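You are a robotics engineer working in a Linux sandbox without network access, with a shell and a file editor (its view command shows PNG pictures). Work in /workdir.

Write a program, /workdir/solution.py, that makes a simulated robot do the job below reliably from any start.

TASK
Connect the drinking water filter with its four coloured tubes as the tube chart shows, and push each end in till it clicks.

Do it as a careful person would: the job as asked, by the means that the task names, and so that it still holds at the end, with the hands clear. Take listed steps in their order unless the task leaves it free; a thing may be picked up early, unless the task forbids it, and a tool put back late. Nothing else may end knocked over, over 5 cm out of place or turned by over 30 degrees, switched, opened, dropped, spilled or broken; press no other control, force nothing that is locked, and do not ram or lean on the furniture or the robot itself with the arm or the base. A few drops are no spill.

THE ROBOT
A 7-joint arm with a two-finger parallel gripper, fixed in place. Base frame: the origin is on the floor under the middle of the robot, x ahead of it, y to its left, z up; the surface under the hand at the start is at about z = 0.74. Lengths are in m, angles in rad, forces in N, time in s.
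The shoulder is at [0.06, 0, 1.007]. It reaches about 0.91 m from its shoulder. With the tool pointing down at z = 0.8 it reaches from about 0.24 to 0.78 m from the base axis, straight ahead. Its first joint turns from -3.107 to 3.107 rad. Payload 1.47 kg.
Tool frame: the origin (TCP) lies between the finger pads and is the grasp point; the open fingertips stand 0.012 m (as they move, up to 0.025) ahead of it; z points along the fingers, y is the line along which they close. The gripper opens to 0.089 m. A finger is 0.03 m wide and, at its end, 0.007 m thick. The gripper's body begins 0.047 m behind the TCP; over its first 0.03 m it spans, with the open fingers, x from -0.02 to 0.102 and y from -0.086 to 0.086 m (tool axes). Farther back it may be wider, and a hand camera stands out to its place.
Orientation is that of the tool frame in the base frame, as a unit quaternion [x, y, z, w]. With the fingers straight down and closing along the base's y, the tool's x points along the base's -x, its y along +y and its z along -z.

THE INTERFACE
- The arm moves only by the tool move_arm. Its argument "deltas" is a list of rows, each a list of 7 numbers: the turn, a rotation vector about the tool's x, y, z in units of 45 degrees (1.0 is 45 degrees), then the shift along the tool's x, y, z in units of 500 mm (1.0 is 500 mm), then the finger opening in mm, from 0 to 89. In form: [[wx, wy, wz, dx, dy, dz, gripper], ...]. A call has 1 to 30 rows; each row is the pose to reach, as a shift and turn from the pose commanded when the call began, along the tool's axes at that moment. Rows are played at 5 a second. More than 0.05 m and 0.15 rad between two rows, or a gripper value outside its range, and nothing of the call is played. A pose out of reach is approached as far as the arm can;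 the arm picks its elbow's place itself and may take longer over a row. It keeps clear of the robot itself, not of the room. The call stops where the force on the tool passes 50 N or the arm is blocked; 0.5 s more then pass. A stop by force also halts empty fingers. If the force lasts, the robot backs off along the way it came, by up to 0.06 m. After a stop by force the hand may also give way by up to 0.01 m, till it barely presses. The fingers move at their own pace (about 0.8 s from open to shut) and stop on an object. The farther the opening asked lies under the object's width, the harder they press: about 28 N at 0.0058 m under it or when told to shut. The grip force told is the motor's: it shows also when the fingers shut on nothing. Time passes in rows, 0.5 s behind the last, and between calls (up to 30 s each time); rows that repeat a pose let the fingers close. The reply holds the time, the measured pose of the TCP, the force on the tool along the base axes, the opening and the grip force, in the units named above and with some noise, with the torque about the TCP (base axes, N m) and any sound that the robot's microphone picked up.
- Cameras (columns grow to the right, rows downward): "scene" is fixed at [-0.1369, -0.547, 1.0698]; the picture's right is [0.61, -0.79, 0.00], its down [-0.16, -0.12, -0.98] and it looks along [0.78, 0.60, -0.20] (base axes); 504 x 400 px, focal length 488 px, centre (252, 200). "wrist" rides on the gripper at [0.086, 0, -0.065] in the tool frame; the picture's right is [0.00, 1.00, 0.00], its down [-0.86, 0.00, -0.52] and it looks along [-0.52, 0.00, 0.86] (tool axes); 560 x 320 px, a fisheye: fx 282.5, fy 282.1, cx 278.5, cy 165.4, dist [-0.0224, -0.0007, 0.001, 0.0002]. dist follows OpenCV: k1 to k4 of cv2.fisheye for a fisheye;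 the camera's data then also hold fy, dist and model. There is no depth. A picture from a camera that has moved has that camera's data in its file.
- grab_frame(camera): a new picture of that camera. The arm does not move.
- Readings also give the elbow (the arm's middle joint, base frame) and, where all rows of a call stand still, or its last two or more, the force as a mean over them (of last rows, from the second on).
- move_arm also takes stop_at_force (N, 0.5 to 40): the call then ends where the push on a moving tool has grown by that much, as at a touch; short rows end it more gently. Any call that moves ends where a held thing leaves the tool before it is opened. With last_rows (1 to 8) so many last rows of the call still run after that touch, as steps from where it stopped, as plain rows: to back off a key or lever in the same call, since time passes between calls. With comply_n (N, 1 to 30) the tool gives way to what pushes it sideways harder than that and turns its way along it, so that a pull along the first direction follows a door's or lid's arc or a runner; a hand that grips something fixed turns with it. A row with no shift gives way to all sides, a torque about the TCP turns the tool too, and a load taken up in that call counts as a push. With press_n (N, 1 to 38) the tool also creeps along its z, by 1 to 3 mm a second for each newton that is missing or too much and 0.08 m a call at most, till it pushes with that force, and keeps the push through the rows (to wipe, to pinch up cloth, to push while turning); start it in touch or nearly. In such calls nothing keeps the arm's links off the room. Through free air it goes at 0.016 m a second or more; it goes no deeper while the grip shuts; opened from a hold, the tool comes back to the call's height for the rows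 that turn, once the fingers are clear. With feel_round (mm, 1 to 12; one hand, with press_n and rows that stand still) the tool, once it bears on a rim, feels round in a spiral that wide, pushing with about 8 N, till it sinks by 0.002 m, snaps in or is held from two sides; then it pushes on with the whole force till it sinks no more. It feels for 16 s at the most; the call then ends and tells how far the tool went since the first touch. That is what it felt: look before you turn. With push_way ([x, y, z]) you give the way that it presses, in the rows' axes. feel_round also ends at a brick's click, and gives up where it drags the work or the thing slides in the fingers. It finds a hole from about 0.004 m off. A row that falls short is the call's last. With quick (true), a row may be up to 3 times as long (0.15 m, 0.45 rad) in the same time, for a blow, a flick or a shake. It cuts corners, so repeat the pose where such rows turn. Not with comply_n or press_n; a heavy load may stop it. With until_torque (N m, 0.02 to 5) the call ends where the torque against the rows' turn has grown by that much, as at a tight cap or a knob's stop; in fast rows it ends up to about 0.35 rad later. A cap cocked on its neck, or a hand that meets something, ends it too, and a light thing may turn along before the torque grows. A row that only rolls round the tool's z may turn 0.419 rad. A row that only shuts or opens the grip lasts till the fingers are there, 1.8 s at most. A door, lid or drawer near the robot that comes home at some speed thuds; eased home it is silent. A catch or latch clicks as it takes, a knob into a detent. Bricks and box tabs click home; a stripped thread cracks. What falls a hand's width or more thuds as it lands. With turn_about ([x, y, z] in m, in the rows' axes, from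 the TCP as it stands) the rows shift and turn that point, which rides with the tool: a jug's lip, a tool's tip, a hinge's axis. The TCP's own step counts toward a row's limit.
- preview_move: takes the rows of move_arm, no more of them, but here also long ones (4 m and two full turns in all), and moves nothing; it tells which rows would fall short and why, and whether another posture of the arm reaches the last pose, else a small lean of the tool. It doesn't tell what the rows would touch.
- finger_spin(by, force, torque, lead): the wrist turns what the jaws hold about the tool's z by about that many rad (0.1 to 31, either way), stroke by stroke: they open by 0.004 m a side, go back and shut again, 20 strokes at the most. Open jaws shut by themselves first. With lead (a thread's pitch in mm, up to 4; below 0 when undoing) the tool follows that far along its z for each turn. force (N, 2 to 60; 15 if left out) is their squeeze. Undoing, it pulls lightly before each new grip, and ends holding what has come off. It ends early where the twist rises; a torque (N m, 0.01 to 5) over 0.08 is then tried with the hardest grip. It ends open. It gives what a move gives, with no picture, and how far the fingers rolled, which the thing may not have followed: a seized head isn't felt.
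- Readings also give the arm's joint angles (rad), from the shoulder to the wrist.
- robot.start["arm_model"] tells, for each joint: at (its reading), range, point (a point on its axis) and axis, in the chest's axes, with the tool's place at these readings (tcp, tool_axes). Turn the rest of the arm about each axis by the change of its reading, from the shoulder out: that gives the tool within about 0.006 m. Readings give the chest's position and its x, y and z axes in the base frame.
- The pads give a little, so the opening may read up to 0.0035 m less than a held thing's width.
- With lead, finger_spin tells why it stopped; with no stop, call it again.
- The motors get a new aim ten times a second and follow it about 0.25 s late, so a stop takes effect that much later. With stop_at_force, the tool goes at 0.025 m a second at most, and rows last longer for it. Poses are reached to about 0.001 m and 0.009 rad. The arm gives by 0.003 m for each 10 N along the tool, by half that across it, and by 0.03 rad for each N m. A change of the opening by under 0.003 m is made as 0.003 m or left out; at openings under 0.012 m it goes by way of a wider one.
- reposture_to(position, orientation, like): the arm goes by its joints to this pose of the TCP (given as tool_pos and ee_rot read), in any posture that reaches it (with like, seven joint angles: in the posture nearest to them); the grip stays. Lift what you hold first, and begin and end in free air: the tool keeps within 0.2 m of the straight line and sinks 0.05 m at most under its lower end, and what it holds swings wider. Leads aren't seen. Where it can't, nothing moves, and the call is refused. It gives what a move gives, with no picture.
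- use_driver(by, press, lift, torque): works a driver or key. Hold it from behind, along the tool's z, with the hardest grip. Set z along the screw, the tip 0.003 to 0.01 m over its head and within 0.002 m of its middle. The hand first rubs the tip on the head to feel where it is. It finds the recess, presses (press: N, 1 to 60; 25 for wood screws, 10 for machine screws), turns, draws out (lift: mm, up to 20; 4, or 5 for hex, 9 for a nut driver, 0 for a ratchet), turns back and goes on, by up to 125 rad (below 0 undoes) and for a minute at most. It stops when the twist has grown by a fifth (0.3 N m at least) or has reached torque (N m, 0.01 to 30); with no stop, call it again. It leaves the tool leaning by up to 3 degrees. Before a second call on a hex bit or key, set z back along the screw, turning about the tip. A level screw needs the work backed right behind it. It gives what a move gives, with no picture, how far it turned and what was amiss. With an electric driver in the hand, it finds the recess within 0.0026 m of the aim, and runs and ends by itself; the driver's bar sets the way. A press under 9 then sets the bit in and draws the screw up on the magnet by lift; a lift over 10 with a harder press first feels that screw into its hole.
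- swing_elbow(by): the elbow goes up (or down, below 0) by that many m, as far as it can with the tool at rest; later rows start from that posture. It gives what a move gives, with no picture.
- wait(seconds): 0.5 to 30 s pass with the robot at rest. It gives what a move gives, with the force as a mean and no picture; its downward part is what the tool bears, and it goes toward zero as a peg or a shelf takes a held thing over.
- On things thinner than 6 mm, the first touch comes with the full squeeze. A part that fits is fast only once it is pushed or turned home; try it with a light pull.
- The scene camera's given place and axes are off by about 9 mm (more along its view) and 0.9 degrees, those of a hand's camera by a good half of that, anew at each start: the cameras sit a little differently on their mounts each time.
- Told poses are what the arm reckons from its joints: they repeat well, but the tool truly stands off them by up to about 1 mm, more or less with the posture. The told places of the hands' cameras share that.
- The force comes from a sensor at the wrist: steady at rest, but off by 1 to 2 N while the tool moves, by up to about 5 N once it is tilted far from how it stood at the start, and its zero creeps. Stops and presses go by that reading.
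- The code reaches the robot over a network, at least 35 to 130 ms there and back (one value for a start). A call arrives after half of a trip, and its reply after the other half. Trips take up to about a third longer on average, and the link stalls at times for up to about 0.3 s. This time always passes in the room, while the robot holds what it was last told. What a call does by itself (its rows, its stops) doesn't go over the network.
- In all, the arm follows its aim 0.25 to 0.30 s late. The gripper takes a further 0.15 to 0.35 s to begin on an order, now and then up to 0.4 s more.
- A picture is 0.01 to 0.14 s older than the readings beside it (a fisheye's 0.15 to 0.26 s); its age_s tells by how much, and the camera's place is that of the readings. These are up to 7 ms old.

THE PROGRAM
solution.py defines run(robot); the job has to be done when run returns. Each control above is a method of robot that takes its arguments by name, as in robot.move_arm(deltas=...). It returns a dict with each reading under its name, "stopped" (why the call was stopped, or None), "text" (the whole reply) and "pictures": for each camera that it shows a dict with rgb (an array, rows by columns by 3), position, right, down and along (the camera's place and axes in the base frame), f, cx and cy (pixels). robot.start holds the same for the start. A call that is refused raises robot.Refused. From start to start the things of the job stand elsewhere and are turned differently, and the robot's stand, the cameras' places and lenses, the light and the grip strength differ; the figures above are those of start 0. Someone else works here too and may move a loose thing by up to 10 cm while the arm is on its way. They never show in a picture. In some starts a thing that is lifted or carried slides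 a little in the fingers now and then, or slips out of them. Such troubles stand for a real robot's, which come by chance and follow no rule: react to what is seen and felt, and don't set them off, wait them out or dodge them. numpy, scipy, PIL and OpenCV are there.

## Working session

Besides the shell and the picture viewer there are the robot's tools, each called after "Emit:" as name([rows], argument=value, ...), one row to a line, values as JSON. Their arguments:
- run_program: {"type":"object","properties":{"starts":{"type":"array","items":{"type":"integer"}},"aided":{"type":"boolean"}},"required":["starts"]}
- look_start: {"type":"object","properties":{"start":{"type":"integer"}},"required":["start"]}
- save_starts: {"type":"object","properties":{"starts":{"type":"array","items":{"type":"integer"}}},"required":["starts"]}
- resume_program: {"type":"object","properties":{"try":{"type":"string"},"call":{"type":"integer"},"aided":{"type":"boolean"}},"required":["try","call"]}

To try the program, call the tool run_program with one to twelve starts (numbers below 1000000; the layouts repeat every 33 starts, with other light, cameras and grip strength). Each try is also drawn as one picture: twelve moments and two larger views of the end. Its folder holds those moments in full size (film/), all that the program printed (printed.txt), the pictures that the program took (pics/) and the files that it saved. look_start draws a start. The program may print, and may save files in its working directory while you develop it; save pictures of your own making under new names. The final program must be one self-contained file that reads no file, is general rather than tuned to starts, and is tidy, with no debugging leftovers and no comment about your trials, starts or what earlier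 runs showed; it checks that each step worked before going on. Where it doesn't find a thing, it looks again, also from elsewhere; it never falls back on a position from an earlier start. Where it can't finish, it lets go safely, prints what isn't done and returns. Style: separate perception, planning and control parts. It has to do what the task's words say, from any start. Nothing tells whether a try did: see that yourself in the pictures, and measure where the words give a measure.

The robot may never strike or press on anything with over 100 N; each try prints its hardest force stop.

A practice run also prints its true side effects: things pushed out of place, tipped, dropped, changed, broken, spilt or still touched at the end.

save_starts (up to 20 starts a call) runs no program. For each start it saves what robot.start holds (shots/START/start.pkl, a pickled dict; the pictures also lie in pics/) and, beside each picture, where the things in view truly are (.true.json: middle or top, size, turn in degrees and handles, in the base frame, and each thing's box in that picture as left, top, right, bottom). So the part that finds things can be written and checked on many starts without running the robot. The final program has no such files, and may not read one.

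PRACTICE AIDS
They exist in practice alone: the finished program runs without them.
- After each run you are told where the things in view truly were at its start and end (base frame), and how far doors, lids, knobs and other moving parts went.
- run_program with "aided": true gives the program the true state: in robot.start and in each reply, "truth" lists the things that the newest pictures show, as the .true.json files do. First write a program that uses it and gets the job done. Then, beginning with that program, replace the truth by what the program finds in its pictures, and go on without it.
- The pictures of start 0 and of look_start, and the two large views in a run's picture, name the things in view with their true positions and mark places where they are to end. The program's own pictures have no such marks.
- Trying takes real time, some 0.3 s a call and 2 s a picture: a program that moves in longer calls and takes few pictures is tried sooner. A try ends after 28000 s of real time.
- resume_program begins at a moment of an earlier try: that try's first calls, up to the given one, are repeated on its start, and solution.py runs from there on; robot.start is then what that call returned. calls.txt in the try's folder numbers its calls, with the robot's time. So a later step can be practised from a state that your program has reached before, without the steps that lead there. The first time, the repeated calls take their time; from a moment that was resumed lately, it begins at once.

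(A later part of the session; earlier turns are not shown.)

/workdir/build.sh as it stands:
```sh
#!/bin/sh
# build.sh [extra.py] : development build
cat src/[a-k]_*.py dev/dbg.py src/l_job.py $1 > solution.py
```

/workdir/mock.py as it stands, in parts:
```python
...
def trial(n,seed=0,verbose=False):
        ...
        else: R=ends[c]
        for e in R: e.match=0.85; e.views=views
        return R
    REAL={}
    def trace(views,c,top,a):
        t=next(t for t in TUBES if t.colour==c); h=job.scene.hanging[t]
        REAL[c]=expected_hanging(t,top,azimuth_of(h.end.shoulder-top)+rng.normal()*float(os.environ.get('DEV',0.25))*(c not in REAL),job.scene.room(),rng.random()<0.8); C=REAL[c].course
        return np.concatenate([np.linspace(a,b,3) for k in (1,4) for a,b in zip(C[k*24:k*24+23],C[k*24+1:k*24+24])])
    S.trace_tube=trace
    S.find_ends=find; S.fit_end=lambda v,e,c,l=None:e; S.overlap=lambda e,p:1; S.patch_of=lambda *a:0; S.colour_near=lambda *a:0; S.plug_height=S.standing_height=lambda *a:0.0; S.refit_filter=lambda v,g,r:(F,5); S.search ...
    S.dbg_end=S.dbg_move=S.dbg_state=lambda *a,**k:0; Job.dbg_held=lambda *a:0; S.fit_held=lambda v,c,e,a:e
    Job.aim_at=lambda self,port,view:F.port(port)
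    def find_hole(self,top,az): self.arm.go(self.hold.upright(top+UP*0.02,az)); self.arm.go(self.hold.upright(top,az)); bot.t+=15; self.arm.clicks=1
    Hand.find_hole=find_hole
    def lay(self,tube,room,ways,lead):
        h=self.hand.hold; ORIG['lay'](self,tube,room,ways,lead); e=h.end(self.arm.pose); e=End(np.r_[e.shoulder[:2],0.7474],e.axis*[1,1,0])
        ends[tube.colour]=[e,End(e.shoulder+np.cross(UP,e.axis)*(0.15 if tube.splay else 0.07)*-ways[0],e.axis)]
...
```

```bash
cd /workdir && cat src/i_plan.py
```

```text
Grasp = namedtuple("Grasp", "cost end hold side pose approach")
Swing = namedtuple("Swing", "cost grasp around azimuth")
AZIMUTHS = np.radians(np.arange(-225, 226, 7.5))


def through(start, *goals):
    """Evenly spaced poses, all in reach, from a start through some goals."""
    poses = [pose.in_reach() for a, b in zip((start,) + goals, goals) if a.distance(b) > 1e-6 for pose in a.towards(b)]
    return poses[:-1] + [goals[-1]]


def plan_route(start, goal, room):
    """Poses that lead to a goal. Near tubes the hand only goes along its fingers or up and down, so as not to hook one.

    It stands about upright for wide turns, as the wrist may flip over otherwise.
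    """
    most = 0.25 if abs(goal.angles[0] - start.angles[0]) > 0.6 else np.pi
    solid, soft = room.gaps([start, goal])
    solid_margin, soft_margin = np.minimum(solid.min(0) - 0.001, 0.03), np.minimum(soft.min(0) - 0.001, 0.035)
    best_cost, best = np.inf, None
    for height, leave, arrive in itertools.product((0.0, 0.88, 0.96, 1.03, STATION_Z), (0.0, 0.07), (0.0, 0.07)):
        near = start.backed(leave), goal.backed(arrive)
        raised = [pose.shifted(UP * max(height - pose.position[2], 0)).levelled(most) for pose in near]
        path = through(start, near[0], *raised, near[1], goal)
        if len(path) < best_cost:
            solid, soft = room.gaps(path)
            crossing = room.gaps([raised[0].in_reach()] + through(*raised))[1].min()
            cost = (len(path) + 5000 * max((solid_margin - solid).max(), 0)
                    + 1500 * (max((soft_margin - soft).max(), 0) + max(0.03 - crossing, 0)))
            best_cost, best = min((best_cost, best), (cost, path), key=lambda option: option[0])
    return best


def plan_views(target, start, room, tilt, avoid=()):
    """Two poses that see a target from different ways, `tilt` off the vertical if they can."""
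    poses = [viewpoint(target, distance, azimuth, t) for azimuth in AZIMUTHS[::2]
             for t in np.radians([-10, 5, 20, 35, 50, 62]) for distance in (0.19, 0.23, 0.28, 0.33)]
    poses = [pose for pose in poses if pose.strain() < 0.9]
    if len(poses) < 2:
        return []
    offsets = np.array([pose.at(CAMERA_AT) - target for pose in poses])
    sights = unit(offsets)
    lines = target + sights[:, None] * np.linspace(0.02, 0.19, 20)[:, None]
    solid, soft = (gaps.min(1) for gaps in room.gaps(poses))
    cost = (3 * np.clip(1 - room.solid(lines).min(1) / 0.012, 0, 1) + 6 * np.clip(1 - soft / 0.045, 0, 2)
            + np.where((solid < 0.02) | (soft < 0.015), np.inf, 0) + 2 * (np.arccos(sights[:, 2]) - tilt) ** 2
            + 8 * np.linalg.norm(offsets, axis=1) + 0.5 * np.array([pose.strain() for pose in poses]))
    for sight in avoid:
        cost += 2 * np.clip((sights @ sight - 0.85) / 0.15, 0, 1)
    angles = np.array([pose.angles for pose in poses])
    parallax = np.arccos(np.clip(sights @ sights.T, -1, 1))
    total = (cost + 0.15 * np.abs(angles - start.angles).sum(1))[:, None] + cost + 6 * np.clip(0.75 - parallax, 0, 1)
    total += 0.3 * np.abs(angles[:, None] - angles).sum(-1)
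    first, second = np.unravel_index(total.argmin(), total.shape)
    return [poses[first], poses[second]] if np.isfinite(total.min()) else []


def loop_views(target, start, room):
    """Three poses, far off and far apart, that show all of a half-connected tube."""
    poses = [viewpoint(target, distance, azimuth, tilt) for azimuth in AZIMUTHS[::3]
             for distance, tilt in ((0.35, 0.05), (0.35, 0.35), (0.35, 0.65), (0.41, 0.65))]
    poses = [pose for pose, solid, soft in zip(poses, *room.gaps(poses)) if pose.strain() < 0.9 and min(solid.min(), soft.min()) > 0.04]
    triples = np.array(list(itertools.combinations(range(len(poses)), 3)), int).reshape(-1, 3)
    if not len(triples):
        return []
    a, b, c = unit([pose.at(CAMERA_AT) - target for pose in poses])[triples.T]
    first, _, last = np.array([pose.angles[0] for pose in poses])[triples.T]
    travel = last - first + np.minimum(np.abs(first - start.angles[0]), np.abs(last - start.angles[0]))
    best = triples[np.argmax(np.minimum(np.linalg.norm(np.cross(b - a, c - a), axis=1), 0.55) - 0.03 * travel)]
    poses = [poses[i] for i in best]
    return poses if abs(poses[0].angles[0] - start.angles[0]) < abs(poses[2].angles[0] - start.angles[0]) else poses[::-1]


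def side_entry(goal, room):
    """For a goal at which the hand touches a tube: a pose beside it from which the tube is nudged aside, or None."""
    across = heading(azimuth_of(goal.frame[:, 1]))
    entries = [goal.shifted(across * offset) for offset in (0.0, 0.025, -0.025, 0.045, -0.045, 0.065, -0.065)]
    solid, soft = room.gaps(entries)
    halfway = room.gaps([goal.towards(entry, 0.035)[0] for entry in entries])[0]
    usable = (np.minimum(solid, halfway).min(1) > 0.006) & np.isfinite([entry.strain() for entry in entries])
    best = np.argmax(np.where(usable, np.minimum(soft.min(1), 0.008), -np.inf))
    return entries[best] if best and soft[0].min() < 0.002 else None


def grasps_of(end, room, choices, failed=(), steps=36):
    """All ways to take an end that the hand has room and reach for, the best first; those like a failed pose last."""
    top = unit(np.cross(np.cross(end.axis, UP + [1e-4, 0, 0]), end.axis))
    sides = [turn(end.axis * angle) @ top for angle in np.arange(steps) * 2 * np.pi / steps]
    options = []
    for (hold, cost), side in itertools.product(choices, sides):
        if (hold.axis[2] * end.axis + hold.back[2] * side)[2] > -0.45:
            continue
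        pose = hold.on(end, side)
        approach = unit(UP * (1 - abs(end.axis[2])) - pose.frame[:, 2] * abs(end.axis[2]))
        cost += abs(pose.angles[2]) + max(pose.strain(), pose.shifted(approach * APPROACH).strain())
        cost += sum(3 * np.exp(-np.sum((other.frame - pose.frame) ** 2) / 0.3) for other in failed
                    if np.linalg.norm(other.position - pose.position) < 0.03)
        if np.isfinite(cost):
            options.append(Grasp(cost, end, hold, side, pose, approach))
    if not options:
        return []
    poses = [option.pose.shifted(option.approach * d) for option in options for d in (0.0, 0.018, APPROACH)]
    tight = room.tightness(poses).reshape(-1, 3).max(1)
    return sorted((option._replace(cost=option.cost + t) for option, t in zip(options, tight) if np.isfinite(t)),
                  key=lambda option: option.cost)


def insertion_costs(hold, top, room):
    """For each of AZIMUTHS: how hard it is to push a held end into the port at `top` from there and to leave."""
    poses = [hold.upright(top, azimuth) for azimuth in AZIMUTHS]
    away = [pose.backed(0.06) for pose in poses]
    strain = [max(pose.strain(), other.strain(), pose.shifted(UP * 0.04).strain()) for pose, other in zip(poses, away)]
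    return strain + np.maximum(room.tightness(poses, -0.004), room.tightness(away))


def swings(grasp, plug, top, costs):
    """Ways to bring a second end over to a port, round either side of the plug.

    The tube has to lead away from the hand all the way, or it winds round it, and should twist little.
    """
    def winding(angle):
        return np.clip((np.abs(angle - np.pi) - 1.6) / 0.5, 0, None) ** 2

    begin = azimuth_of(grasp.end.middle - plug.middle)
    short_way = wrap(azimuth_of(top - plug.shoulder) - begin)
    hand_turn = AZIMUTHS - grasp.pose.angles[0]
    lead = (begin + np.pi - grasp.pose.angles[0]) % (2 * np.pi)
    for around in (short_way, short_way - np.sign(short_way) * 2 * np.pi):
        total = (grasp.cost + costs + winding(lead) + winding(lead + around - hand_turn)
                 + 0.1 * (2 * around - hand_turn) ** 2 + 0.15 * np.abs(hand_turn) + 0.2 * abs(around))
        yield Swing(total.min(), grasp, around, AZIMUTHS[total.argmin()])


def plan_second(hanging, plug, top, room, failed=(), rough=False, known=None):
    """The best grasp of a half-connected tube's free end with its swing over to a port, or None."""
    known = {} if known is None else known
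    choices, steps, tries = (SECOND_HOLDS[3:6:2], 18, 8) if rough else (SECOND_HOLDS, 36, 40)
    options = []
    for grasp in grasps_of(hanging.end, room.adding(tubes=[hanging.course]), choices, failed, steps):
        key = tuple(grasp.hold.shoulder)
        if key not in known:
            known[key] = insertion_costs(grasp.hold, top, room)
        options += [swing for swing in swings(grasp, plug, top, known[key]) if np.isfinite(swing.cost)]
    best = None
    for swing in sorted(options, key=lambda swing: swing.cost)[:tries]:
        if best and swing.cost >= best.cost:
            break
        hold, start = swing.grasp.hold, swing.grasp.pose
        path = through(start, *swing_path(hold, start, plug, top, swing))[2:]
        brushing = np.clip(1 - room.gaps(path)[1].min(1) / 0.008, 0, 3)
        if not best or swing.cost + brushing.sum() < best.cost:
            best = swing._replace(cost=swing.cost + brushing.sum())
    return best


def good_enough(tube, swing, changes):
    """Whether to go for a second end as it hangs. A long tube's own bend may be in the way wherever it hangs."""
    return max(swing.cost - swing.grasp.cost - 5, swing.grasp.cost - (18 if tube.splay else 6)) < 5 * changes


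def swing_path(hold, start, plug, top, swing):
    """Poses that take a second end round its plug and over a port, keeping the tube off the hand."""
    around, azimuth = swing.around, swing.azimuth
    begin = hold.end(start).middle - plug.shoulder
    radius, span = max(np.linalg.norm(begin[:2]), 0.055), np.linalg.norm(top - plug.shoulder)
    arc = np.sign(around) * max(abs(around) - 0.8 * np.arccos(min(radius / span, 1)), 0)
    points = [radius * heading(azimuth_of(begin) + angle) for angle in np.linspace(0, arc, 2 + int(abs(arc) / 0.2))]
    points = np.concatenate([points, np.linspace(points[-1], top - plug.shoulder, 13)[1:]])
    progress = np.cumsum([0, *np.linalg.norm(np.diff(points, axis=0), axis=1)])
    turned = np.unwrap(np.arctan2(points[:, 1], points[:, 0]))
    turned -= turned[0]
    azimuths = start.angles[0] + turned + (azimuth - start.angles[0] - turned[-1]) * progress / progress[-1]
    azimuths = np.clip(azimuths, *sorted((start.angles[0], azimuth)))
    poses = [start.shifted(UP * 0.02)]
    for point, angle in zip(plug.shoulder + points[:-1] + UP * SWING_HEIGHT, azimuths):
        beyond = max(np.cos(angle - azimuth_of(point - SHOULDER)), 0)
        poses.append(Pose.holding(hold.shoulder, point, [angle, -hold.lean + beyond * (hold.lean + 0.1)]).in_reach())
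    return poses + [Pose.holding(hold.shoulder, top + UP * SWING_HEIGHT, [azimuth, HOVER_PITCH])]


def expected_hanging(tube, top, azimuth, room, splayed=True):
    """How a tube comes to rest when one end is plugged in and the other hangs towards an azimuth.

    A free end that is set down beyond the board stays at the board's edge.
    """
    for aside in tube.aside + splayed * tube.splay * np.linspace(0, 0.8, 15):
        shoulder = top + aside * heading(azimuth) - UP * tube.drop
        if room.floor(shoulder - 0.01 * heading(azimuth)) == room.filter.table_z:
            break
    shoulder[2] = max(shoulder[2], room.floor(shoulder) + STEM_LENGTH)
    end = End(shoulder, -UP + (6 * (aside - tube.aside) - 0.2) * heading(azimuth))
    return Hanging(end, hanging_tube(tube, End(top, -UP), end))


def hanging_azimuth(tube, hand_azimuth, side):
    """A free end hangs on the tool's +y or -y side, a little away from the hand."""
    return hand_azimuth - side * np.radians(115 if tube.splay else 103)


def landing_pose(tube, hold, top, azimuth, side):
    """The pose beside a port from which a first end goes over to it, drawing the free end along the table."""
    return hold.upright(top + tube.splay * heading(hanging_azimuth(tube, azimuth, side)) + UP * 0.03, azimuth)


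def hanging_side(view, tube, end, azimuth, room):
    """On which side of the hand a view shows the free end of a held tube: 1, -1, or 0 if it is unclear."""
    areas = [colour_near(view, tube.colour, expected_hanging(tube, end.shoulder, way, room, False).end.middle, 0.04)
             for way in (hanging_azimuth(tube, azimuth, 1), hanging_azimuth(tube, azimuth, -1))]
    print(" areas", np.round(np.array(areas) * 1e6))  #DBG
    return int(np.sign(areas[0] - areas[1])) if max(areas) > 3 * min(areas) + 6e-5 else 0


class FirstPlanner:
    """Chooses the port and the hand's azimuth for a tube's first end, so that its second end is easy to fetch."""

    def __init__(self, tube, room):
        self.tube, self.room, self.later = tube, room, {}
        self.ways = np.radians(np.arange(0, 360, 15))
        for port, other in (tube.ports, tube.ports[::-1]):
            plug, known = End(room.filter.port(port), -UP), {}
            costs = np.array([self._rate(plug, way, room.filter.port(other), known) for way in self.ways])
            self.later[port] = 0.5 * costs + 0.25 * (np.roll(costs, 1) + np.roll(costs, -1))

    def _rate(self, plug, way, top, known):
        hanging = expected_hanging(self.tube, plug.shoulder, way, self.room)
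        spread = np.linalg.norm((hanging.end.shoulder - plug.shoulder)[:2]) - self.tube.aside
        lane = hanging.end.middle + np.linspace(-0.6 * spread - 0.08 * self.tube.splay, 0.35 * self.tube.splay, 8)[:, None] * heading(way)
        gap = self.room.solid(np.concatenate([lane + UP * 0.012, lane + UP * 0.04])).min() - SLEEVE_RADIUS
        if gap < 0.004 or self.room.solid(hanging.course[hanging.course[:, 2] > plug.shoulder[2] + 0.06]).min() < 0.002:
            return 30.0
        plan = plan_second(hanging, plug, top, self.room.adding([plug]), rough=True, known=known)
        return 20.0 if plan is None else min(plan.cost, 20.0) + 2 * max(1 - gap / 0.02, 0) + 25 * spread

    def second_cost(self, port, way):
        """How hard the second end is to fetch when the tube hangs this way from a port."""
        return np.interp(way, self.ways, self.later[port], period=2 * np.pi)

    def best(self, hold, side):
        """(cost, port, azimuth) for a held end whose tube hangs to this side."""
        plans = []
        for port in self.tube.ports:
            top = self.room.filter.port(port)
            landings = [landing_pose(self.tube, hold, top, azimuth, side) for azimuth in AZIMUTHS]
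            costs = (np.maximum(insertion_costs(hold, top, self.room), self.room.tightness(landings) + [pose.strain() for pose in landings])
                     + self.second_cost(port, hanging_azimuth(self.tube, AZIMUTHS, side)))
            plans.append((costs.min(), port, AZIMUTHS[costs.argmin()]))
        return min(plans)


def plan_lay_down(start, room, ways):
    """Where to lay a held tube in front of the filter, its stem pointing one of some ways along it: first and last shoulder."""
    plans = []
    for x, y, way in itertools.product((-0.27, -0.245, -0.22), np.arange(-0.2, 0.21, 0.05), ways):
        first, last = room.filter.to_base([[x, y - way * 0.2, LYING_HEIGHT], [x, y, LYING_HEIGHT]])
        gaps = np.minimum(room.soft(np.linspace(first, last, 11)), 0.08)
        strain = max(hold.on(End(last, last - first), UP).strain() for hold in (EASY_HOLD, Hold.centred(1.5, 0.011)))
        cost = (-100 * gaps[-4:].min() - 20 * gaps.min() + np.linalg.norm((first - start.position)[:2]) + 2 * abs(y)
                + 10 * x + 4 * min(strain, 5))
        plans.append((cost, first, last))
    return min(plans, key=lambda plan: plan[0])[1:]


def trailing_side(grasp, ends, lying):
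    """Whether the rest of a loose tube lies on the +y (1) or the -y (-1) side of the hand that takes one end."""
    others = [end.middle for end in ends if end is not grasp.end]
    rest = others[0] if others else lying.mean(0) if len(lying) else grasp.end.middle
    return 1 if (rest - grasp.end.middle) @ grasp.pose.frame[:, 1] >= 0 else -1


def plan_first(ends, lying, room, planner, failed):
    """The best grasp for plugging a loose tube in, as (cost, grasp, side the tube will hang on), or None."""
    plans, known = [], {}
    for end in ends:
        for grasp in grasps_of(end, room.adding([other for other in ends if other is not end]), FIRST_HOLDS, failed)[:40]:
            side = trailing_side(grasp, ends, lying)
            key = (side, *grasp.hold.shoulder)
            if key not in known:
                known[key] = planner.best(grasp.hold, side)[0]
            plans.append((grasp.cost + known[key] + 5 * (1 - end.match), grasp, side))
    return min(plans, key=lambda plan: plan[0], default=None)


def plan_move(ends, lying, room, planner, failed):
    """The best grasp for just moving a tube, by the end that is better to plug in first, or None."""
    later = {side: min(planner.best(EASY_HOLD, side)[0], 12) for side in (1, -1)}
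    grasps = [grasp for end in ends
              for grasp in grasps_of(end, room.adding([other for other in ends if other is not end]), MOVING_HOLDS, failed)[:1]]
    return min(grasps, default=None,
               key=lambda grasp: grasp.cost + 5 * (1 - grasp.end.match) + 0.4 * later[trailing_side(grasp, ends, lying)])


def plan_piece(points, room, failed):
    """The best grasp of a lying tube between its ends, rather far from its middle, or None."""
    level = np.column_stack([points[:, :2], np.full(len(points), room.filter.table_z + LYING_HEIGHT)])
    grasps = [grasp._replace(cost=grasp.cost + 30 * max(0.06 - np.linalg.norm(piece.middle - level.mean(0)), 0))
              for piece in straight_pieces(level) for grasp in grasps_of(piece, room, PIECE_HOLDS, failed, 1)]
    return min(grasps, key=lambda grasp: grasp.cost, default=None)


def plan_swivel(hanging, plug, way, later, room):
    """How to turn a plug in its port for its tube to hang a better way: the hand's azimuths before and after, or None."""
    taking = insertion_costs(EASY_HOLD, plug.shoulder, room.adding([hanging.end], [hanging.course]))
    turning = insertion_costs(EASY_HOLD, plug.shoulder, room)
    plans = [(np.inf, None)]
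    for sense in (1, -1):
        for steps in range(1, 17):
            angle = sense * steps * (AZIMUTHS[1] - AZIMUTHS[0])
            passing = plug.shoulder + turn(UP * angle) @ (hanging.end.middle - plug.shoulder)
            if room.solid(np.append(passing[:2], max(passing[2], room.filter.table_z + 0.03))) < 0.004:
                break
            for first in range(max(0, -sense * steps), len(AZIMUTHS) - max(0, sense * steps)):
                cost = taking[first] + turning[first + sense * np.arange(steps + 1)].max() + later(way + angle)
                plans.append((cost + 3 * np.exp(-(angle / 0.45) ** 2) + 0.3 * abs(angle), (AZIMUTHS[first], AZIMUTHS[first] + angle)))
    return min(plans, key=lambda plan: plan[0])[1]


def inspection_views(room, side):
    """Poses that show the plugs at one end of the filter, as close as the tubes allow."""
    target, views = room.filter.to_base([0.0, side * 0.14, PORT_HEIGHT + 0.01]), []
    for azimuth in room.filter.pose[3] + side * np.radians([145, 115, 80]):
        poses = [viewpoint(target, distance, azimuth, tilt).in_reach() for distance in (0.25, 0.29, 0.33) for tilt in (0.85, 0.7)]
        views += [pose for pose, gaps in zip(poses, room.gaps(poses)[1]) if gaps.min() > 0.025][:1]
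    return views


def drag_path(start, course, room):
    """Poses that draw a tube away from the chart, which it could pick up otherwise; none if it lies clear of it."""
    x, y, _ = room.filter.to_local(course).T
    under = x[np.abs(y) < 0.36].max(initial=0.0) - 0.115
    if under < 0:
        return []
    outwards = np.sign(room.filter.to_local(start.position)[1])
    paths = [through(start, start.shifted(UP * height), start.shifted(room.filter.axes @ [-length, outwards * aside * length, height]).in_reach())
             for length in [min(under + 0.06, 0.2)] for height in (0.04, 0.07, 0.1) for aside in (0.4, 0.0)]
    return next((path for path in paths if room.gaps(path[1:])[0].min() > 0.015), paths[-1])


def lift_path(hold, start, over, pitch):
    """Poses that raise a held end over a point, level the hand and bring it to a pitch."""
    first = start.shifted(UP * 0.025).in_reach()
    last = Pose.holding(hold.shoulder, over, [start.angles[0], pitch]).in_reach().unwound(start.angles[0])
    return through(start, first, last)


def carry_path(hold, start, goal, filter_):
    """Poses that take a hanging tube from one place to another, round the front of the filter."""
    begin, end = (filter_.to_local(hold.end(pose).shoulder) for pose in (start, goal))
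    corners = [begin, [end[0], end[1], begin[2]]]
    if begin[1] * end[1] < 0:
        corners[1:1] = [[min(x, -0.16), y, begin[2]] for x, y in ((begin[0], 0.12 * np.sign(begin[1])), (end[0], 0.12 * np.sign(end[1])))]
    corners = filter_.to_base(corners)
    progress = np.cumsum([0, *np.linalg.norm(np.diff(corners, axis=0), axis=1)]) + 1e-6
    poses = [Pose.holding(hold.shoulder, corner, start.angles + (goal.angles - start.angles) * part)
             for corner, part in zip(corners, progress / progress[-1])]
    return through(start, *[pose.unwound(pose.angles[0]) for pose in poses], goal)


def station_over(pose):
    """An easy pose high over another."""
    bearing = pose.bearing()
    place = SHOULDER + heading(bearing) * np.clip(np.linalg.norm((pose.position - SHOULDER)[:2]), 0.36, 0.46)
    return Pose([place[0], place[1], STATION_Z], [pose.angles[0], 0.0]).unwound(pose.angles[0])


class HoleSearch:
    """Odds for where a port's hole is from the place aimed at. A held end shifts mainly along the hand, not across it."""

    def __init__(self):
        self.offsets = np.mgrid[-0.014:0.0141:0.0005, -0.005:0.0051:0.0005].reshape(2, -1).T
        self.odds = sum(weight * np.exp(-np.sum((self.offsets / spread) ** 2, axis=1) / 2)
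                        for weight, spread in ((1.0, (0.0015, 0.0008)), (0.1, (0.006, 0.001)), (0.005, (0.006, 0.003))))
        self.catches = cdist(self.offsets, self.offsets) < 0.0014

    def best(self):
        return self.offsets[np.argmax(self.catches @ self.odds)]

    def missed(self, offset, depth):
        """Take in a touch that went `depth` past the rim: on the rim, in the hole's chamfer, or (infinite) beside the port."""
        distances = np.linalg.norm(self.offsets - offset, axis=1) * 1000
        if depth < 0.0007:
            self.odds *= np.interp(distances, (1.0, 2.8, 9.5, 12.5), (0.1, 1.0, 1.0, 0.02))
        elif np.isfinite(depth):
            self.odds *= np.interp(distances, (0.5, 1.3, 2.5, 3.7, 9.5, 11.0), (0.25, 1.0, 1.0, 0.02, 0.02, 0.2))
        else:
            self.odds *= np.interp(distances, (8.0, 11.0), (0.01, 1.0))


def straight_push(aim, stem, force, moment, extra):
    """The next aim of a push on a stem: it yields to what would jam the stem, and presses down by `extra` more.

    The loaded arm bends up and outwards, which is made up for in advance.
    """
    out, reach = heading(aim.bearing()), np.linalg.norm((aim.position - SHOULDER)[:2])
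    bending = 0.03 * np.cross(stem - aim.position, UP) - 0.0016 * reach * np.cross(UP, out)
    shift = 0.00045 * force * [1, 1, 0] - extra * (0.00026 * out + 0.00135 * reach * UP)
    tilt = 0.04 * np.sign(moment) * np.maximum(np.abs(moment) - 0.03, 0) * [1, 1, 0] - extra * bending
    return aim.turned(tilt, stem).shifted(shift)
```

```bash
cd /workdir && sed -i 's/^    S.trace_tube=trace$/    S.trace_tube=trace; S.thinned=lambda c,v,col:c/' mock.py && sh build.sh && (time python mock.py s 16 22 28 7) 2>&1 | tail -20
```

```text
16 0.59 -0.05 t 630 d8 y CI172 5/1 | g PI90 2/2 | r S150 3/2 | b PO-165 2/1 {} ['limit q7', 'limit q7']
22 0.61 -0.05 t 689 d8 ym CI-53 4/1 | g PI-98 5/3 | r S158 4/2 | b PO-165 2/1 {} ['limit q7']
 7 0.62  0.11 t 742 d8 y CI180 4/2 | g PI-90 7/4 | rmRS S165 7/6 | bm PO-150 1/0 {'g': 4, 'b': 12} []

real	0m41.529s
user	0m43.147s
sys	0m0.191s
```

Emit:
run_program(starts=[16,28,7,15,31,20,27,19,21,23,24,25], aided=true)

```text
start 16: the program ran to its end; ended at 887 s after 407 calls; force stops 0; side effects: none; picture: runs/024_start16/film.png
truly, at the start (base frame, m): red tube middle [0.472, -0.364, 0.744]; red tube end middle [0.372, -0.35, 0.747], turned -86.0 degrees; red tube end middle [0.376, -0.394, 0.747], turned -86.0 degrees; yellow tube middle [0.479, 0.173, 0.744]; yellow tube end middle [0.372, 0.15, 0.747], turned -95.0 degrees; yellow tube end middle [0.368, 0.106, 0.747], turned -95.0 degrees; green tube middle [0.468, -0.238, 0.751]; green tube end middle [0.4, -0.175, 0.747], turned -64.0 degrees; green tube end middle [0.419, -0.214, 0.747], turned -63.0 degrees; blue tube middle [0.514, 0.276, 0.744]; blue tube end middle [0.421, 0.314, 0.747], turned -99.0 degrees; blue tube end middle [0.414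, 0.27, 0.747], turned -99.0 degrees; drinking water filter middle [0.593, -0.052, 0.778], turned -90.0 degrees
truly, at the end (base frame, m): red tube middle [0.593, 0.1, 0.911]; red tube end middle [0.664, 0.073, 0.822], turned -121.0 degrees; red tube end middle [0.521, 0.132, 0.822], turned -127.0 degrees; yellow tube middle [0.62, -0.058, 0.922]; yellow tube end middle [0.665, -0.177, 0.822], turned 84.0 degrees; yellow tube end middle [0.593, 0.072, 0.822], turned -115.0 degrees; green tube middle [0.531, -0.066, 0.87]; green tube end middle [0.521, 0.072, 0.822], turned -157.0 degrees; green tube end middle [0.593, -0.177, 0.822], turned -177.0 degrees; blue tube middle [0.595, -0.207, 0.912]; blue tube end middle [0.522, -0.178, 0.822], turned -77.0 degrees; blue tube end middle [0.665, -0.237, 0.822], turned -101.0 degrees; drinking water filter middle [0.593, -0.052, 0.778], turned -90.0 degrees; tube chart middle [0.836, 0.041, 0.873], turned -88.0 degrees
All eight ends are home.

start 28: the program ran to its end; ended at 882 s after 384 calls; force stops 0; side effects: none; picture: runs/024_start28/film.png
truly, at the start (base frame, m): red tube middle [0.66, -0.32, 0.744]; red tube end middle [0.572, -0.272, 0.747], turned -106.0 degrees; red tube end middle [0.559, -0.314, 0.747], turned -106.0 degrees; yellow tube middle [0.46, 0.245, 0.749]; yellow tube end middle [0.394, 0.241, 0.747], turned -129.0 degrees; yellow tube end middle [0.367, 0.206, 0.747], turned -128.0 degrees; green tube middle [0.611, -0.239, 0.744]; green tube end middle [0.485, -0.219, 0.747], turned -95.0 degrees; green tube end middle [0.481, -0.263, 0.747], turned -95.0 degrees; blue tube middle [0.534, 0.376, 0.744]; blue tube end middle [0.441, 0.413, 0.747],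 turned -99.0 degrees; blue tube end middle [0.434, 0.369, 0.747], turned -99.0 degrees
truly, at the end (base frame, m): red tube middle [0.594, 0.202, 0.912]; red tube end middle [0.663, 0.169, 0.822], turned -129.0 degrees; red tube end middle [0.526, 0.241, 0.823], turned -127.0 degrees; yellow tube middle [0.651, 0.045, 0.882]; yellow tube end middle [0.642, -0.08, 0.822], turned 117.0 degrees; yellow tube end middle [0.592, 0.175, 0.822], turned -115.0 degrees; green tube middle [0.566, 0.057, 0.925]; green tube end middle [0.52, 0.181, 0.822], turned 178.0 degrees; green tube end middle [0.57, -0.073, 0.823], turned -132.0 degrees; blue tube middle [0.57, -0.101, 0.913]; blue tube end middle [0.499, -0.067, 0.822], turned -54.0 degrees; blue tube end middle [0.636, -0.14, 0.822], turned -66.0 degrees; drinking water filter middle [0.581, 0.051, 0.778], turned -95.0 degrees
All eight ends are home.

start 7: the program ran to its end; ended at 1303 s after 506 calls; force stops 0; side effects: purifier red tube a is still touched; picture: runs/024_start7/film.png
truly, at the start (base frame, m): red tube middle [0.659, -0.262, 0.744]; red tube end middle [0.568, -0.305, 0.747], turned -52.0 degrees; red tube end middle [0.595, -0.34, 0.747], turned -52.0 degrees; yellow tube middle [0.516, 0.417, 0.744]; yellow tube end middle [0.397, 0.366, 0.747], turned -57.0 degrees; yellow tube end middle [0.42, 0.329, 0.747], turned -57.0 degrees; green tube middle [0.538, -0.145, 0.745]; green tube end middle [0.45, -0.053, 0.747], turned -101.0 degrees; green tube end middle [0.441, -0.096, 0.747], turned -101.0 degrees; blue tube middle [0.613, 0.566, 0.744]; blue tube end middle [0.522, 0.525, 0.747], turned -53.0 degrees; blue tube end middle [0.548, 0.49, 0.747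], turned -53.0 degrees; drinking water filter middle [0.618, 0.11, 0.778], turned -91.0 degrees
truly, at the end (base frame, m): red tube middle [0.535, 0.261, 0.906]; red tube end middle [0.549, 0.296, 0.822], turned -120.0 degrees; red tube end middle [0.534, 0.264, 0.8], turned -120.0 degrees; yellow tube middle [0.625, 0.098, 0.912]; yellow tube end middle [0.687, -0.016, 0.822], turned 49.0 degrees; green tube middle [0.592, 0.28, 0.898]; green tube end middle [0.596, 0.247, 0.773], turned 45.0 degrees; green tube end middle [0.548, 0.237, 0.822], turned 41.0 degrees; blue tube middle [0.613, 0.566, 0.744]; blue tube end middle [0.522, 0.525, 0.747], turned -53.0 degrees; blue tube end middle [0.548, 0.49, 0.747], turned -53.0 degrees; drinking water filter middle [0.618, 0.11, 0.778], turned -91.0 degrees; tube chart middle [0.853, 0.088, 0.873], turned -89.0 degrees
Stopping: cap ['green tube in CARBON OUT', 'red tube in SEDIMENT IN', 'blue tube in POLISH OUT', 'blue tube in TAP']

start 15: the program ran to its end; ended at 1190 s after 520 calls; force stops 0; side effects: none; picture: runs/024_start15/film.png
truly, at the start (base frame, m): red tube middle [0.543, -0.278, 0.744]; red tube end middle [0.445, -0.297, 0.747], turned -66.0 degrees; red tube end middle [0.463, -0.337, 0.747], turned -66.0 degrees; yellow tube middle [0.632, 0.324, 0.744]; yellow tube end middle [0.503, 0.337, 0.747], turned -86.0 degrees; yellow tube end middle [0.506, 0.293, 0.747], turned -86.0 degrees; green tube middle [0.679, -0.217, 0.744]; green tube end middle [0.55, -0.231, 0.747], turned -74.0 degrees; green tube end middle [0.563, -0.273, 0.748], turned -74.0 degrees; blue tube middle [0.498, 0.364, 0.752]; blue tube end middle [0.404, 0.33, 0.749], turned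 -57.0 degrees; blue tube end middle [0.428, 0.293, 0.748], turned -58.0 degrees; drinking water filter middle [0.623, 0.046, 0.778], turned -88.0 degrees
truly, at the end (base frame, m): red tube middle [0.616, 0.196, 0.911]; red tube end middle [0.69, 0.174, 0.822], turned -142.0 degrees; red tube end middle [0.544, 0.227, 0.822], turned -129.0 degrees; yellow tube middle [0.631, 0.034, 0.913]; yellow tube end middle [0.7, -0.076, 0.822], turned 37.0 degrees; yellow tube end middle [0.618, 0.17, 0.822], turned -97.0 degrees; green tube middle [0.589, 0.042, 0.926]; green tube end middle [0.546, 0.167, 0.822], turned -179.0 degrees; green tube end middle [0.628, -0.079, 0.822], turned -166.0 degrees; blue tube middle [0.626, -0.115, 0.911]; blue tube end middle [0.557, -0.082, 0.822], turned -53.0 degrees; blue tube end middle [0.703, -0.136, 0.822], turned -63.0 degrees; drinking water filter middle [0.623, 0.046, 0.778], turned -88.0 degrees
All eight ends are home.

start 31: the program ran to its end; ended at 855 s after 384 calls; force stops 0; side effects: none; picture: runs/024_start31/film.png
truly, at the start (base frame, m): red tube middle [0.67, -0.35, 0.744]; red tube end middle [0.57, -0.364, 0.747], turned -69.0 degrees; red tube end middle [0.586, -0.405, 0.747], turned -69.0 degrees; yellow tube middle [0.507, 0.226, 0.744]; yellow tube end middle [0.384, 0.249, 0.747], turned -101.0 degrees; yellow tube end middle [0.376, 0.206, 0.747], turned -101.0 degrees; green tube middle [0.476, -0.173, 0.751]; green tube end middle [0.365, -0.131, 0.747], turned -60.0 degrees; green tube end middle [0.388, -0.168, 0.747], turned -59.0 degrees; blue tube middle [0.671, 0.351, 0.744]; blue tube end middle [0.595, 0.416, 0.747], turned -118.0 degrees; blue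 tube end middle [0.574, 0.378, 0.747], turned -118.0 degrees; drinking water filter middle [0.595, -0.012, 0.778], turned -90.0 degrees
truly, at the end (base frame, m): red tube middle [0.595, 0.14, 0.911]; red tube end middle [0.666, 0.114, 0.822], turned -132.0 degrees; red tube end middle [0.523, 0.173, 0.822], turned -120.0 degrees; yellow tube middle [0.604, -0.022, 0.911]; yellow tube end middle [0.595, 0.113, 0.823], turned 40.0 degrees; yellow tube end middle [0.667, -0.136, 0.822], turned 170.0 degrees; green tube middle [0.507, -0.028, 0.878]; green tube end middle [0.522, 0.113, 0.823], turned 178.0 degrees; green tube end middle [0.595, -0.136, 0.822], turned 169.0 degrees; blue tube middle [0.598, -0.165, 0.912]; blue tube end middle [0.523, -0.137, 0.822], turned -78.0 degrees; blue tube end middle [0.667, -0.197, 0.822], turned -85.0 degrees; drinking water filter middle [0.595, -0.012, 0.778], turned -90.0 degrees
All eight ends are home.

start 20: the program ran to its end; ended at 1304 s after 535 calls; force stops 0; side effects: none; picture: runs/024_start20/film.png
truly, at the start (base frame, m): red tube middle [0.511, -0.292, 0.744]; red tube end middle [0.412, -0.272, 0.747], turned -88.0 degrees; red tube end middle [0.413, -0.316, 0.747], turned -89.0 degrees; yellow tube middle [0.566, 0.318, 0.744]; yellow tube end middle [0.436, 0.319, 0.747], turned -80.0 degrees; yellow tube end middle [0.443, 0.276, 0.747], turned -82.0 degrees; green tube middle [0.465, -0.206, 0.753]; green tube end middle [0.381, -0.149, 0.747], turned -61.0 degrees; green tube end middle [0.402, -0.188, 0.747], turned -60.0 degrees; blue tube middle [0.659, 0.373, 0.747]; blue tube end middle [0.564, 0.347, 0.753], turned -61.0 degrees; blue tube end middle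 [0.574, 0.32, 0.748], turned -69.0 degrees; drinking water filter middle [0.586, 0.001, 0.778], turned -89.0 degrees; tube chart middle [0.84, -0.008, 0.873], turned -83.0 degrees
truly, at the end (base frame, m): red tube middle [0.583, 0.153, 0.911]; red tube end middle [0.655, 0.128, 0.822], turned -125.0 degrees; red tube end middle [0.51, 0.184, 0.822], turned -123.0 degrees; yellow tube middle [0.596, -0.009, 0.914]; yellow tube end middle [0.661, -0.122, 0.822], turned 1.0 degrees; yellow tube end middle [0.583, 0.125, 0.822], turned -108.0 degrees; green tube middle [0.446, 0.141, 0.797]; green tube end middle [0.512, 0.124, 0.824], turned 133.0 degrees; green tube end middle [0.454, 0.068, 0.751], turned 77.0 degrees; blue tube middle [0.588, -0.153, 0.904]; blue tube end middle [0.518, -0.126, 0.822], turned 101.0 degrees; blue tube end middle [0.662, -0.182, 0.822], turned 83.0 degrees; drinking water filter middle [0.586, 0.001, 0.778], turned -89.0 degrees
Stopping: cap ['green tube in CARBON OUT']

start 27: the program ran to its end; ended at 902 s after 419 calls; force stops 0; side effects: none; picture: runs/024_start27/film.png
truly, at the start (base frame, m): red tube middle [0.568, -0.306, 0.744]; red tube end middle [0.468, -0.317, 0.747], turned -71.0 degrees; red tube end middle [0.482, -0.359, 0.747], turned -71.0 degrees; yellow tube middle [0.498, 0.269, 0.753]; yellow tube end middle [0.393, 0.276, 0.747], turned -110.0 degrees; yellow tube end middle [0.378, 0.235, 0.747], turned -110.0 degrees; green tube middle [0.483, -0.212, 0.745]; green tube end middle [0.411, -0.115, 0.747], turned -84.0 degrees; green tube end middle [0.414, -0.159, 0.747], turned -87.0 degrees; blue tube middle [0.528, 0.346, 0.744]; blue tube end middle [0.429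, 0.363, 0.747], turned -87.0 degrees; blue tube end middle [0.431, 0.319, 0.747], turned -87.0 degrees
truly, at the end (base frame, m): red tube middle [0.597, 0.193, 0.912]; red tube end middle [0.666, 0.163, 0.822], turned -149.0 degrees; red tube end middle [0.528, 0.233, 0.823], turned -129.0 degrees; yellow tube middle [0.611, 0.024, 0.892]; yellow tube end middle [0.648, -0.086, 0.822], turned 82.0 degrees; yellow tube end middle [0.595, 0.167, 0.822], turned -108.0 degrees; green tube middle [0.495, 0.021, 0.882]; green tube end middle [0.523, 0.173, 0.822], turned -156.0 degrees; green tube end middle [0.576, -0.081, 0.822], turned -148.0 degrees; blue tube middle [0.578, -0.108, 0.912]; blue tube end middle [0.505, -0.077, 0.822], turned -98.0 degrees; blue tube end middle [0.644, -0.147, 0.822], turned -76.0 degrees; drinking water filter middle [0.586, 0.043, 0.778], turned -94.0 degrees
All eight ends are home.

start 19: the program ran to its end; ended at 1184 s after 518 calls; force stops 0; side effects: none; picture: runs/024_start19/film.png
truly, at the start (base frame, m): red tube middle [0.727, -0.324, 0.744]; red tube end middle [0.627, -0.322, 0.747], turned -78.0 degrees; red tube end middle [0.635, -0.365, 0.747], turned -79.0 degrees; yellow tube middle [0.734, 0.298, 0.744]; yellow tube end middle [0.62, 0.359, 0.747], turned -110.0 degrees; yellow tube end middle [0.606, 0.318, 0.747], turned -110.0 degrees; green tube middle [0.565, -0.264, 0.744]; green tube end middle [0.462, -0.19, 0.747], turned -123.0 degrees; green tube end middle [0.439, -0.227, 0.747], turned -123.0 degrees; blue tube middle [0.55, 0.349, 0.744]; blue tube end middle [0.463, 0.339, 0.747], turned -89.0 degrees; blue tube end middle [0.464, 0.295, 0.747], turned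 -89.0 degrees
truly, at the end (base frame, m): red tube middle [0.667, 0.19, 0.91]; red tube end middle [0.74, 0.164, 0.822], turned -112.0 degrees; red tube end middle [0.596, 0.222, 0.822], turned -106.0 degrees; yellow tube middle [0.672, 0.028, 0.908]; yellow tube end middle [0.743, -0.086, 0.822], turned 17.0 degrees; yellow tube end middle [0.668, 0.163, 0.822], turned -104.0 degrees; green tube middle [0.649, 0.04, 0.925]; green tube end middle [0.596, 0.162, 0.822], turned -173.0 degrees; green tube end middle [0.671, -0.086, 0.822], turned -164.0 degrees; blue tube middle [0.7, -0.122, 0.852]; blue tube end middle [0.599, -0.088, 0.822], turned 162.0 degrees; blue tube end middle [0.744, -0.146, 0.822], turned 117.0 degrees; drinking water filter middle [0.669, 0.038, 0.778], turned -89.0 degrees
All eight ends are home.

start 21: the program ran to its end; ended at 833 s after 381 calls; force stops 0; side effects: none; picture: runs/024_start21/film.png
truly, at the start (base frame, m): red tube middle [0.619, -0.373, 0.744]; red tube end middle [0.519, -0.382, 0.747], turned -72.0 degrees; red tube end middle [0.532, -0.424, 0.747], turned -72.0 degrees; yellow tube middle [0.509, 0.236, 0.744]; yellow tube end middle [0.383, 0.248, 0.747], turned -93.0 degrees; yellow tube end middle [0.38, 0.204, 0.747], turned -93.0 degrees; green tube middle [0.663, -0.274, 0.744]; green tube end middle [0.534, -0.278, 0.747], turned -78.0 degrees; green tube end middle [0.543, -0.321, 0.747], turned -78.0 degrees; blue tube middle [0.707, 0.378, 0.744]; blue tube end middle [0.631, 0.443, 0.747], turned -118.0 degrees; blue tube end middle [0.611, 0.404, 0.747], turned -118.0 degrees; drinking water filter middle [0.567, -0.01, 0.778], turned -93.0 degrees
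truly, at the end (base frame, m): red tube middle [0.574, 0.142, 0.911]; red tube end middle [0.645, 0.112, 0.822], turned -127.0 degrees; red tube end middle [0.504, 0.178, 0.822], turned -126.0 degrees; yellow tube middle [0.577, -0.021, 0.909]; yellow tube end middle [0.573, 0.115, 0.822], turned 32.0 degrees; yellow tube end middle [0.633, -0.137, 0.822], turned 153.0 degrees; green tube middle [0.539, -0.009, 0.928]; green tube end middle [0.501, 0.118, 0.822], turned -173.0 degrees; green tube end middle [0.561, -0.134, 0.822], turned -144.0 degrees; blue tube middle [0.562, -0.163, 0.913]; blue tube end middle [0.49, -0.131, 0.823], turned -63.0 degrees; blue tube end middle [0.63, -0.198, 0.822], turned -77.0 degrees; drinking water filter middle [0.567, -0.01, 0.778], turned -93.0 degrees
All eight ends are home.

start 23: the program ran to its end; ended at 1105 s after 502 calls; force stops 0; side effects: none; picture: runs/024_start23/film.png
truly, at the start (base frame, m): red tube middle [0.572, -0.427, 0.747]; red tube end middle [0.472, -0.428, 0.748], turned -76.0 degrees; red tube end middle [0.482, -0.471, 0.748], turned -77.0 degrees; yellow tube middle [0.549, 0.209, 0.744]; yellow tube end middle [0.427, 0.251, 0.747], turned -102.0 degrees; yellow tube end middle [0.418, 0.208, 0.747], turned -102.0 degrees; green tube middle [0.634, -0.393, 0.745]; green tube end middle [0.52, -0.332, 0.747], turned -109.0 degrees; green tube end middle [0.51, -0.366, 0.748], turned -113.0 degrees; blue tube middle [0.717, 0.32, 0.744]; blue tube end middle [0.619, 0.342, 0.747], turned -90.0 degrees; blue tube end middle [0.619, 0.298, 0.747], turned -90.0 degrees; drinking water filter middle [0.582, -0.051, 0.778], turned -82.0 degrees
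truly, at the end (base frame, m): red tube middle [0.562, 0.101, 0.912]; red tube end middle [0.637, 0.083, 0.822], turned -133.0 degrees; red tube end middle [0.487, 0.123, 0.822], turned -143.0 degrees; yellow tube middle [0.59, -0.058, 0.915]; yellow tube end middle [0.566, 0.073, 0.822], turned 37.0 degrees; yellow tube end middle [0.67, -0.165, 0.822], turned -180.0 degrees; green tube middle [0.546, -0.054, 0.927]; green tube end middle [0.599, -0.174, 0.822], turned 29.0 degrees; green tube end middle [0.495, 0.063, 0.822], turned 16.0 degrees; blue tube middle [0.603, -0.203, 0.911]; blue tube end middle [0.528, -0.184, 0.822], turned -78.0 degrees; drinking water filter middle [0.582, -0.051, 0.778], turned -82.0 degrees
All eight ends are home.

start 24: the program ran to its end; ended at 891 s after 390 calls; force stops 0; side effects: none; picture: runs/024_start24/film.png
truly, at the start (base frame, m): red tube middle [0.723, -0.43, 0.744]; red tube end middle [0.632, -0.387, 0.747], turned -103.0 degrees; red tube end middle [0.623, -0.43, 0.747], turned -103.0 degrees; yellow tube middle [0.739, 0.282, 0.744]; yellow tube end middle [0.611, 0.302, 0.747], turned -89.0 degrees; yellow tube end middle [0.611, 0.258, 0.747], turned -89.0 degrees; green tube middle [0.576, -0.334, 0.744]; green tube end middle [0.471, -0.265, 0.747], turned -122.0 degrees; green tube end middle [0.447, -0.302, 0.747], turned -122.0 degrees; blue tube middle [0.575, 0.408, 0.744]; blue tube end middle [0.479, 0.437, 0.747], turned -94.0 degrees; blue tube end middle [0.476, 0.393, 0.747], turned -94.0 degrees; drinking water filter middle [0.57, 0.002, 0.778], turned -93.0 degrees
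truly, at the end (base frame, m): red tube middle [0.578, 0.153, 0.91]; red tube end middle [0.648, 0.123, 0.822], turned -119.0 degrees; red tube end middle [0.509, 0.191, 0.822], turned -112.0 degrees; yellow tube middle [0.572, -0.009, 0.906]; yellow tube end middle [0.634, -0.126, 0.822], turned 28.0 degrees; yellow tube end middle [0.577, 0.127, 0.822], turned -103.0 degrees; green tube middle [0.557, 0.008, 0.923]; green tube end middle [0.505, 0.131, 0.822], turned 176.0 degrees; green tube end middle [0.562, -0.122, 0.823], turned -104.0 degrees; blue tube middle [0.564, -0.149, 0.908]; blue tube end middle [0.631, -0.186, 0.822], turned 56.0 degrees; blue tube end middle [0.491, -0.119, 0.822], turned 21.0 degrees; drinking water filter middle [0.57, 0.002, 0.778], turned -93.0 degrees
All eight ends are home.

start 25: the program ran to its end; ended at 1301 s after 536 calls; force stops 0; side effects: none; picture: runs/024_start25/film.png
truly, at the start (base frame, m): red tube middle [0.498, -0.435, 0.748]; red tube end middle [0.402, -0.401, 0.747], turned -93.0 degrees; red tube end middle [0.399, -0.445, 0.747], turned -93.0 degrees; yellow tube middle [0.517, 0.146, 0.744]; yellow tube end middle [0.39, 0.153, 0.747], turned -90.0 degrees; yellow tube end middle [0.39, 0.109, 0.747], turned -90.0 degrees; green tube middle [0.617, -0.425, 0.744]; green tube end middle [0.49, -0.401, 0.747], turned -91.0 degrees; green tube end middle [0.489, -0.445, 0.747], turned -91.0 degrees; blue tube middle [0.636, 0.301, 0.744]; blue tube end middle [0.544, 0.341, 0.747], turned -101.0 degrees; blue tube end middle [0.535, 0.298, 0.747], turned -101.0 degrees
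truly, at the end (base frame, m): red tube middle [0.606, 0.047, 0.911]; red tube end middle [0.678, 0.013, 0.822], turned -137.0 degrees; red tube end middle [0.542, 0.087, 0.822], turned -145.0 degrees; yellow tube middle [0.602, -0.114, 0.913]; yellow tube end middle [0.607, 0.02, 0.823], turned 31.0 degrees; yellow tube end middle [0.653, -0.235, 0.822], turned 162.0 degrees; green tube middle [0.45, 0.05, 0.808]; green tube end middle [0.535, 0.028, 0.822], turned 160.0 degrees; green tube end middle [0.474, -0.086, 0.748], turned -167.0 degrees; blue tube middle [0.625, -0.269, 0.907]; blue tube end middle [0.625, -0.271, 0.802], turned -40.0 degrees; blue tube end middle [0.647, -0.295, 0.822], turned -40.0 degrees; drinking water filter middle [0.594, -0.104, 0.778], turned -96.0 degrees; tube chart middle [0.844, -0.155, 0.873], turned -90.0 degrees
Stopping: cap ['green tube in CARBON OUT', 'blue tube in POLISH OUT']
```

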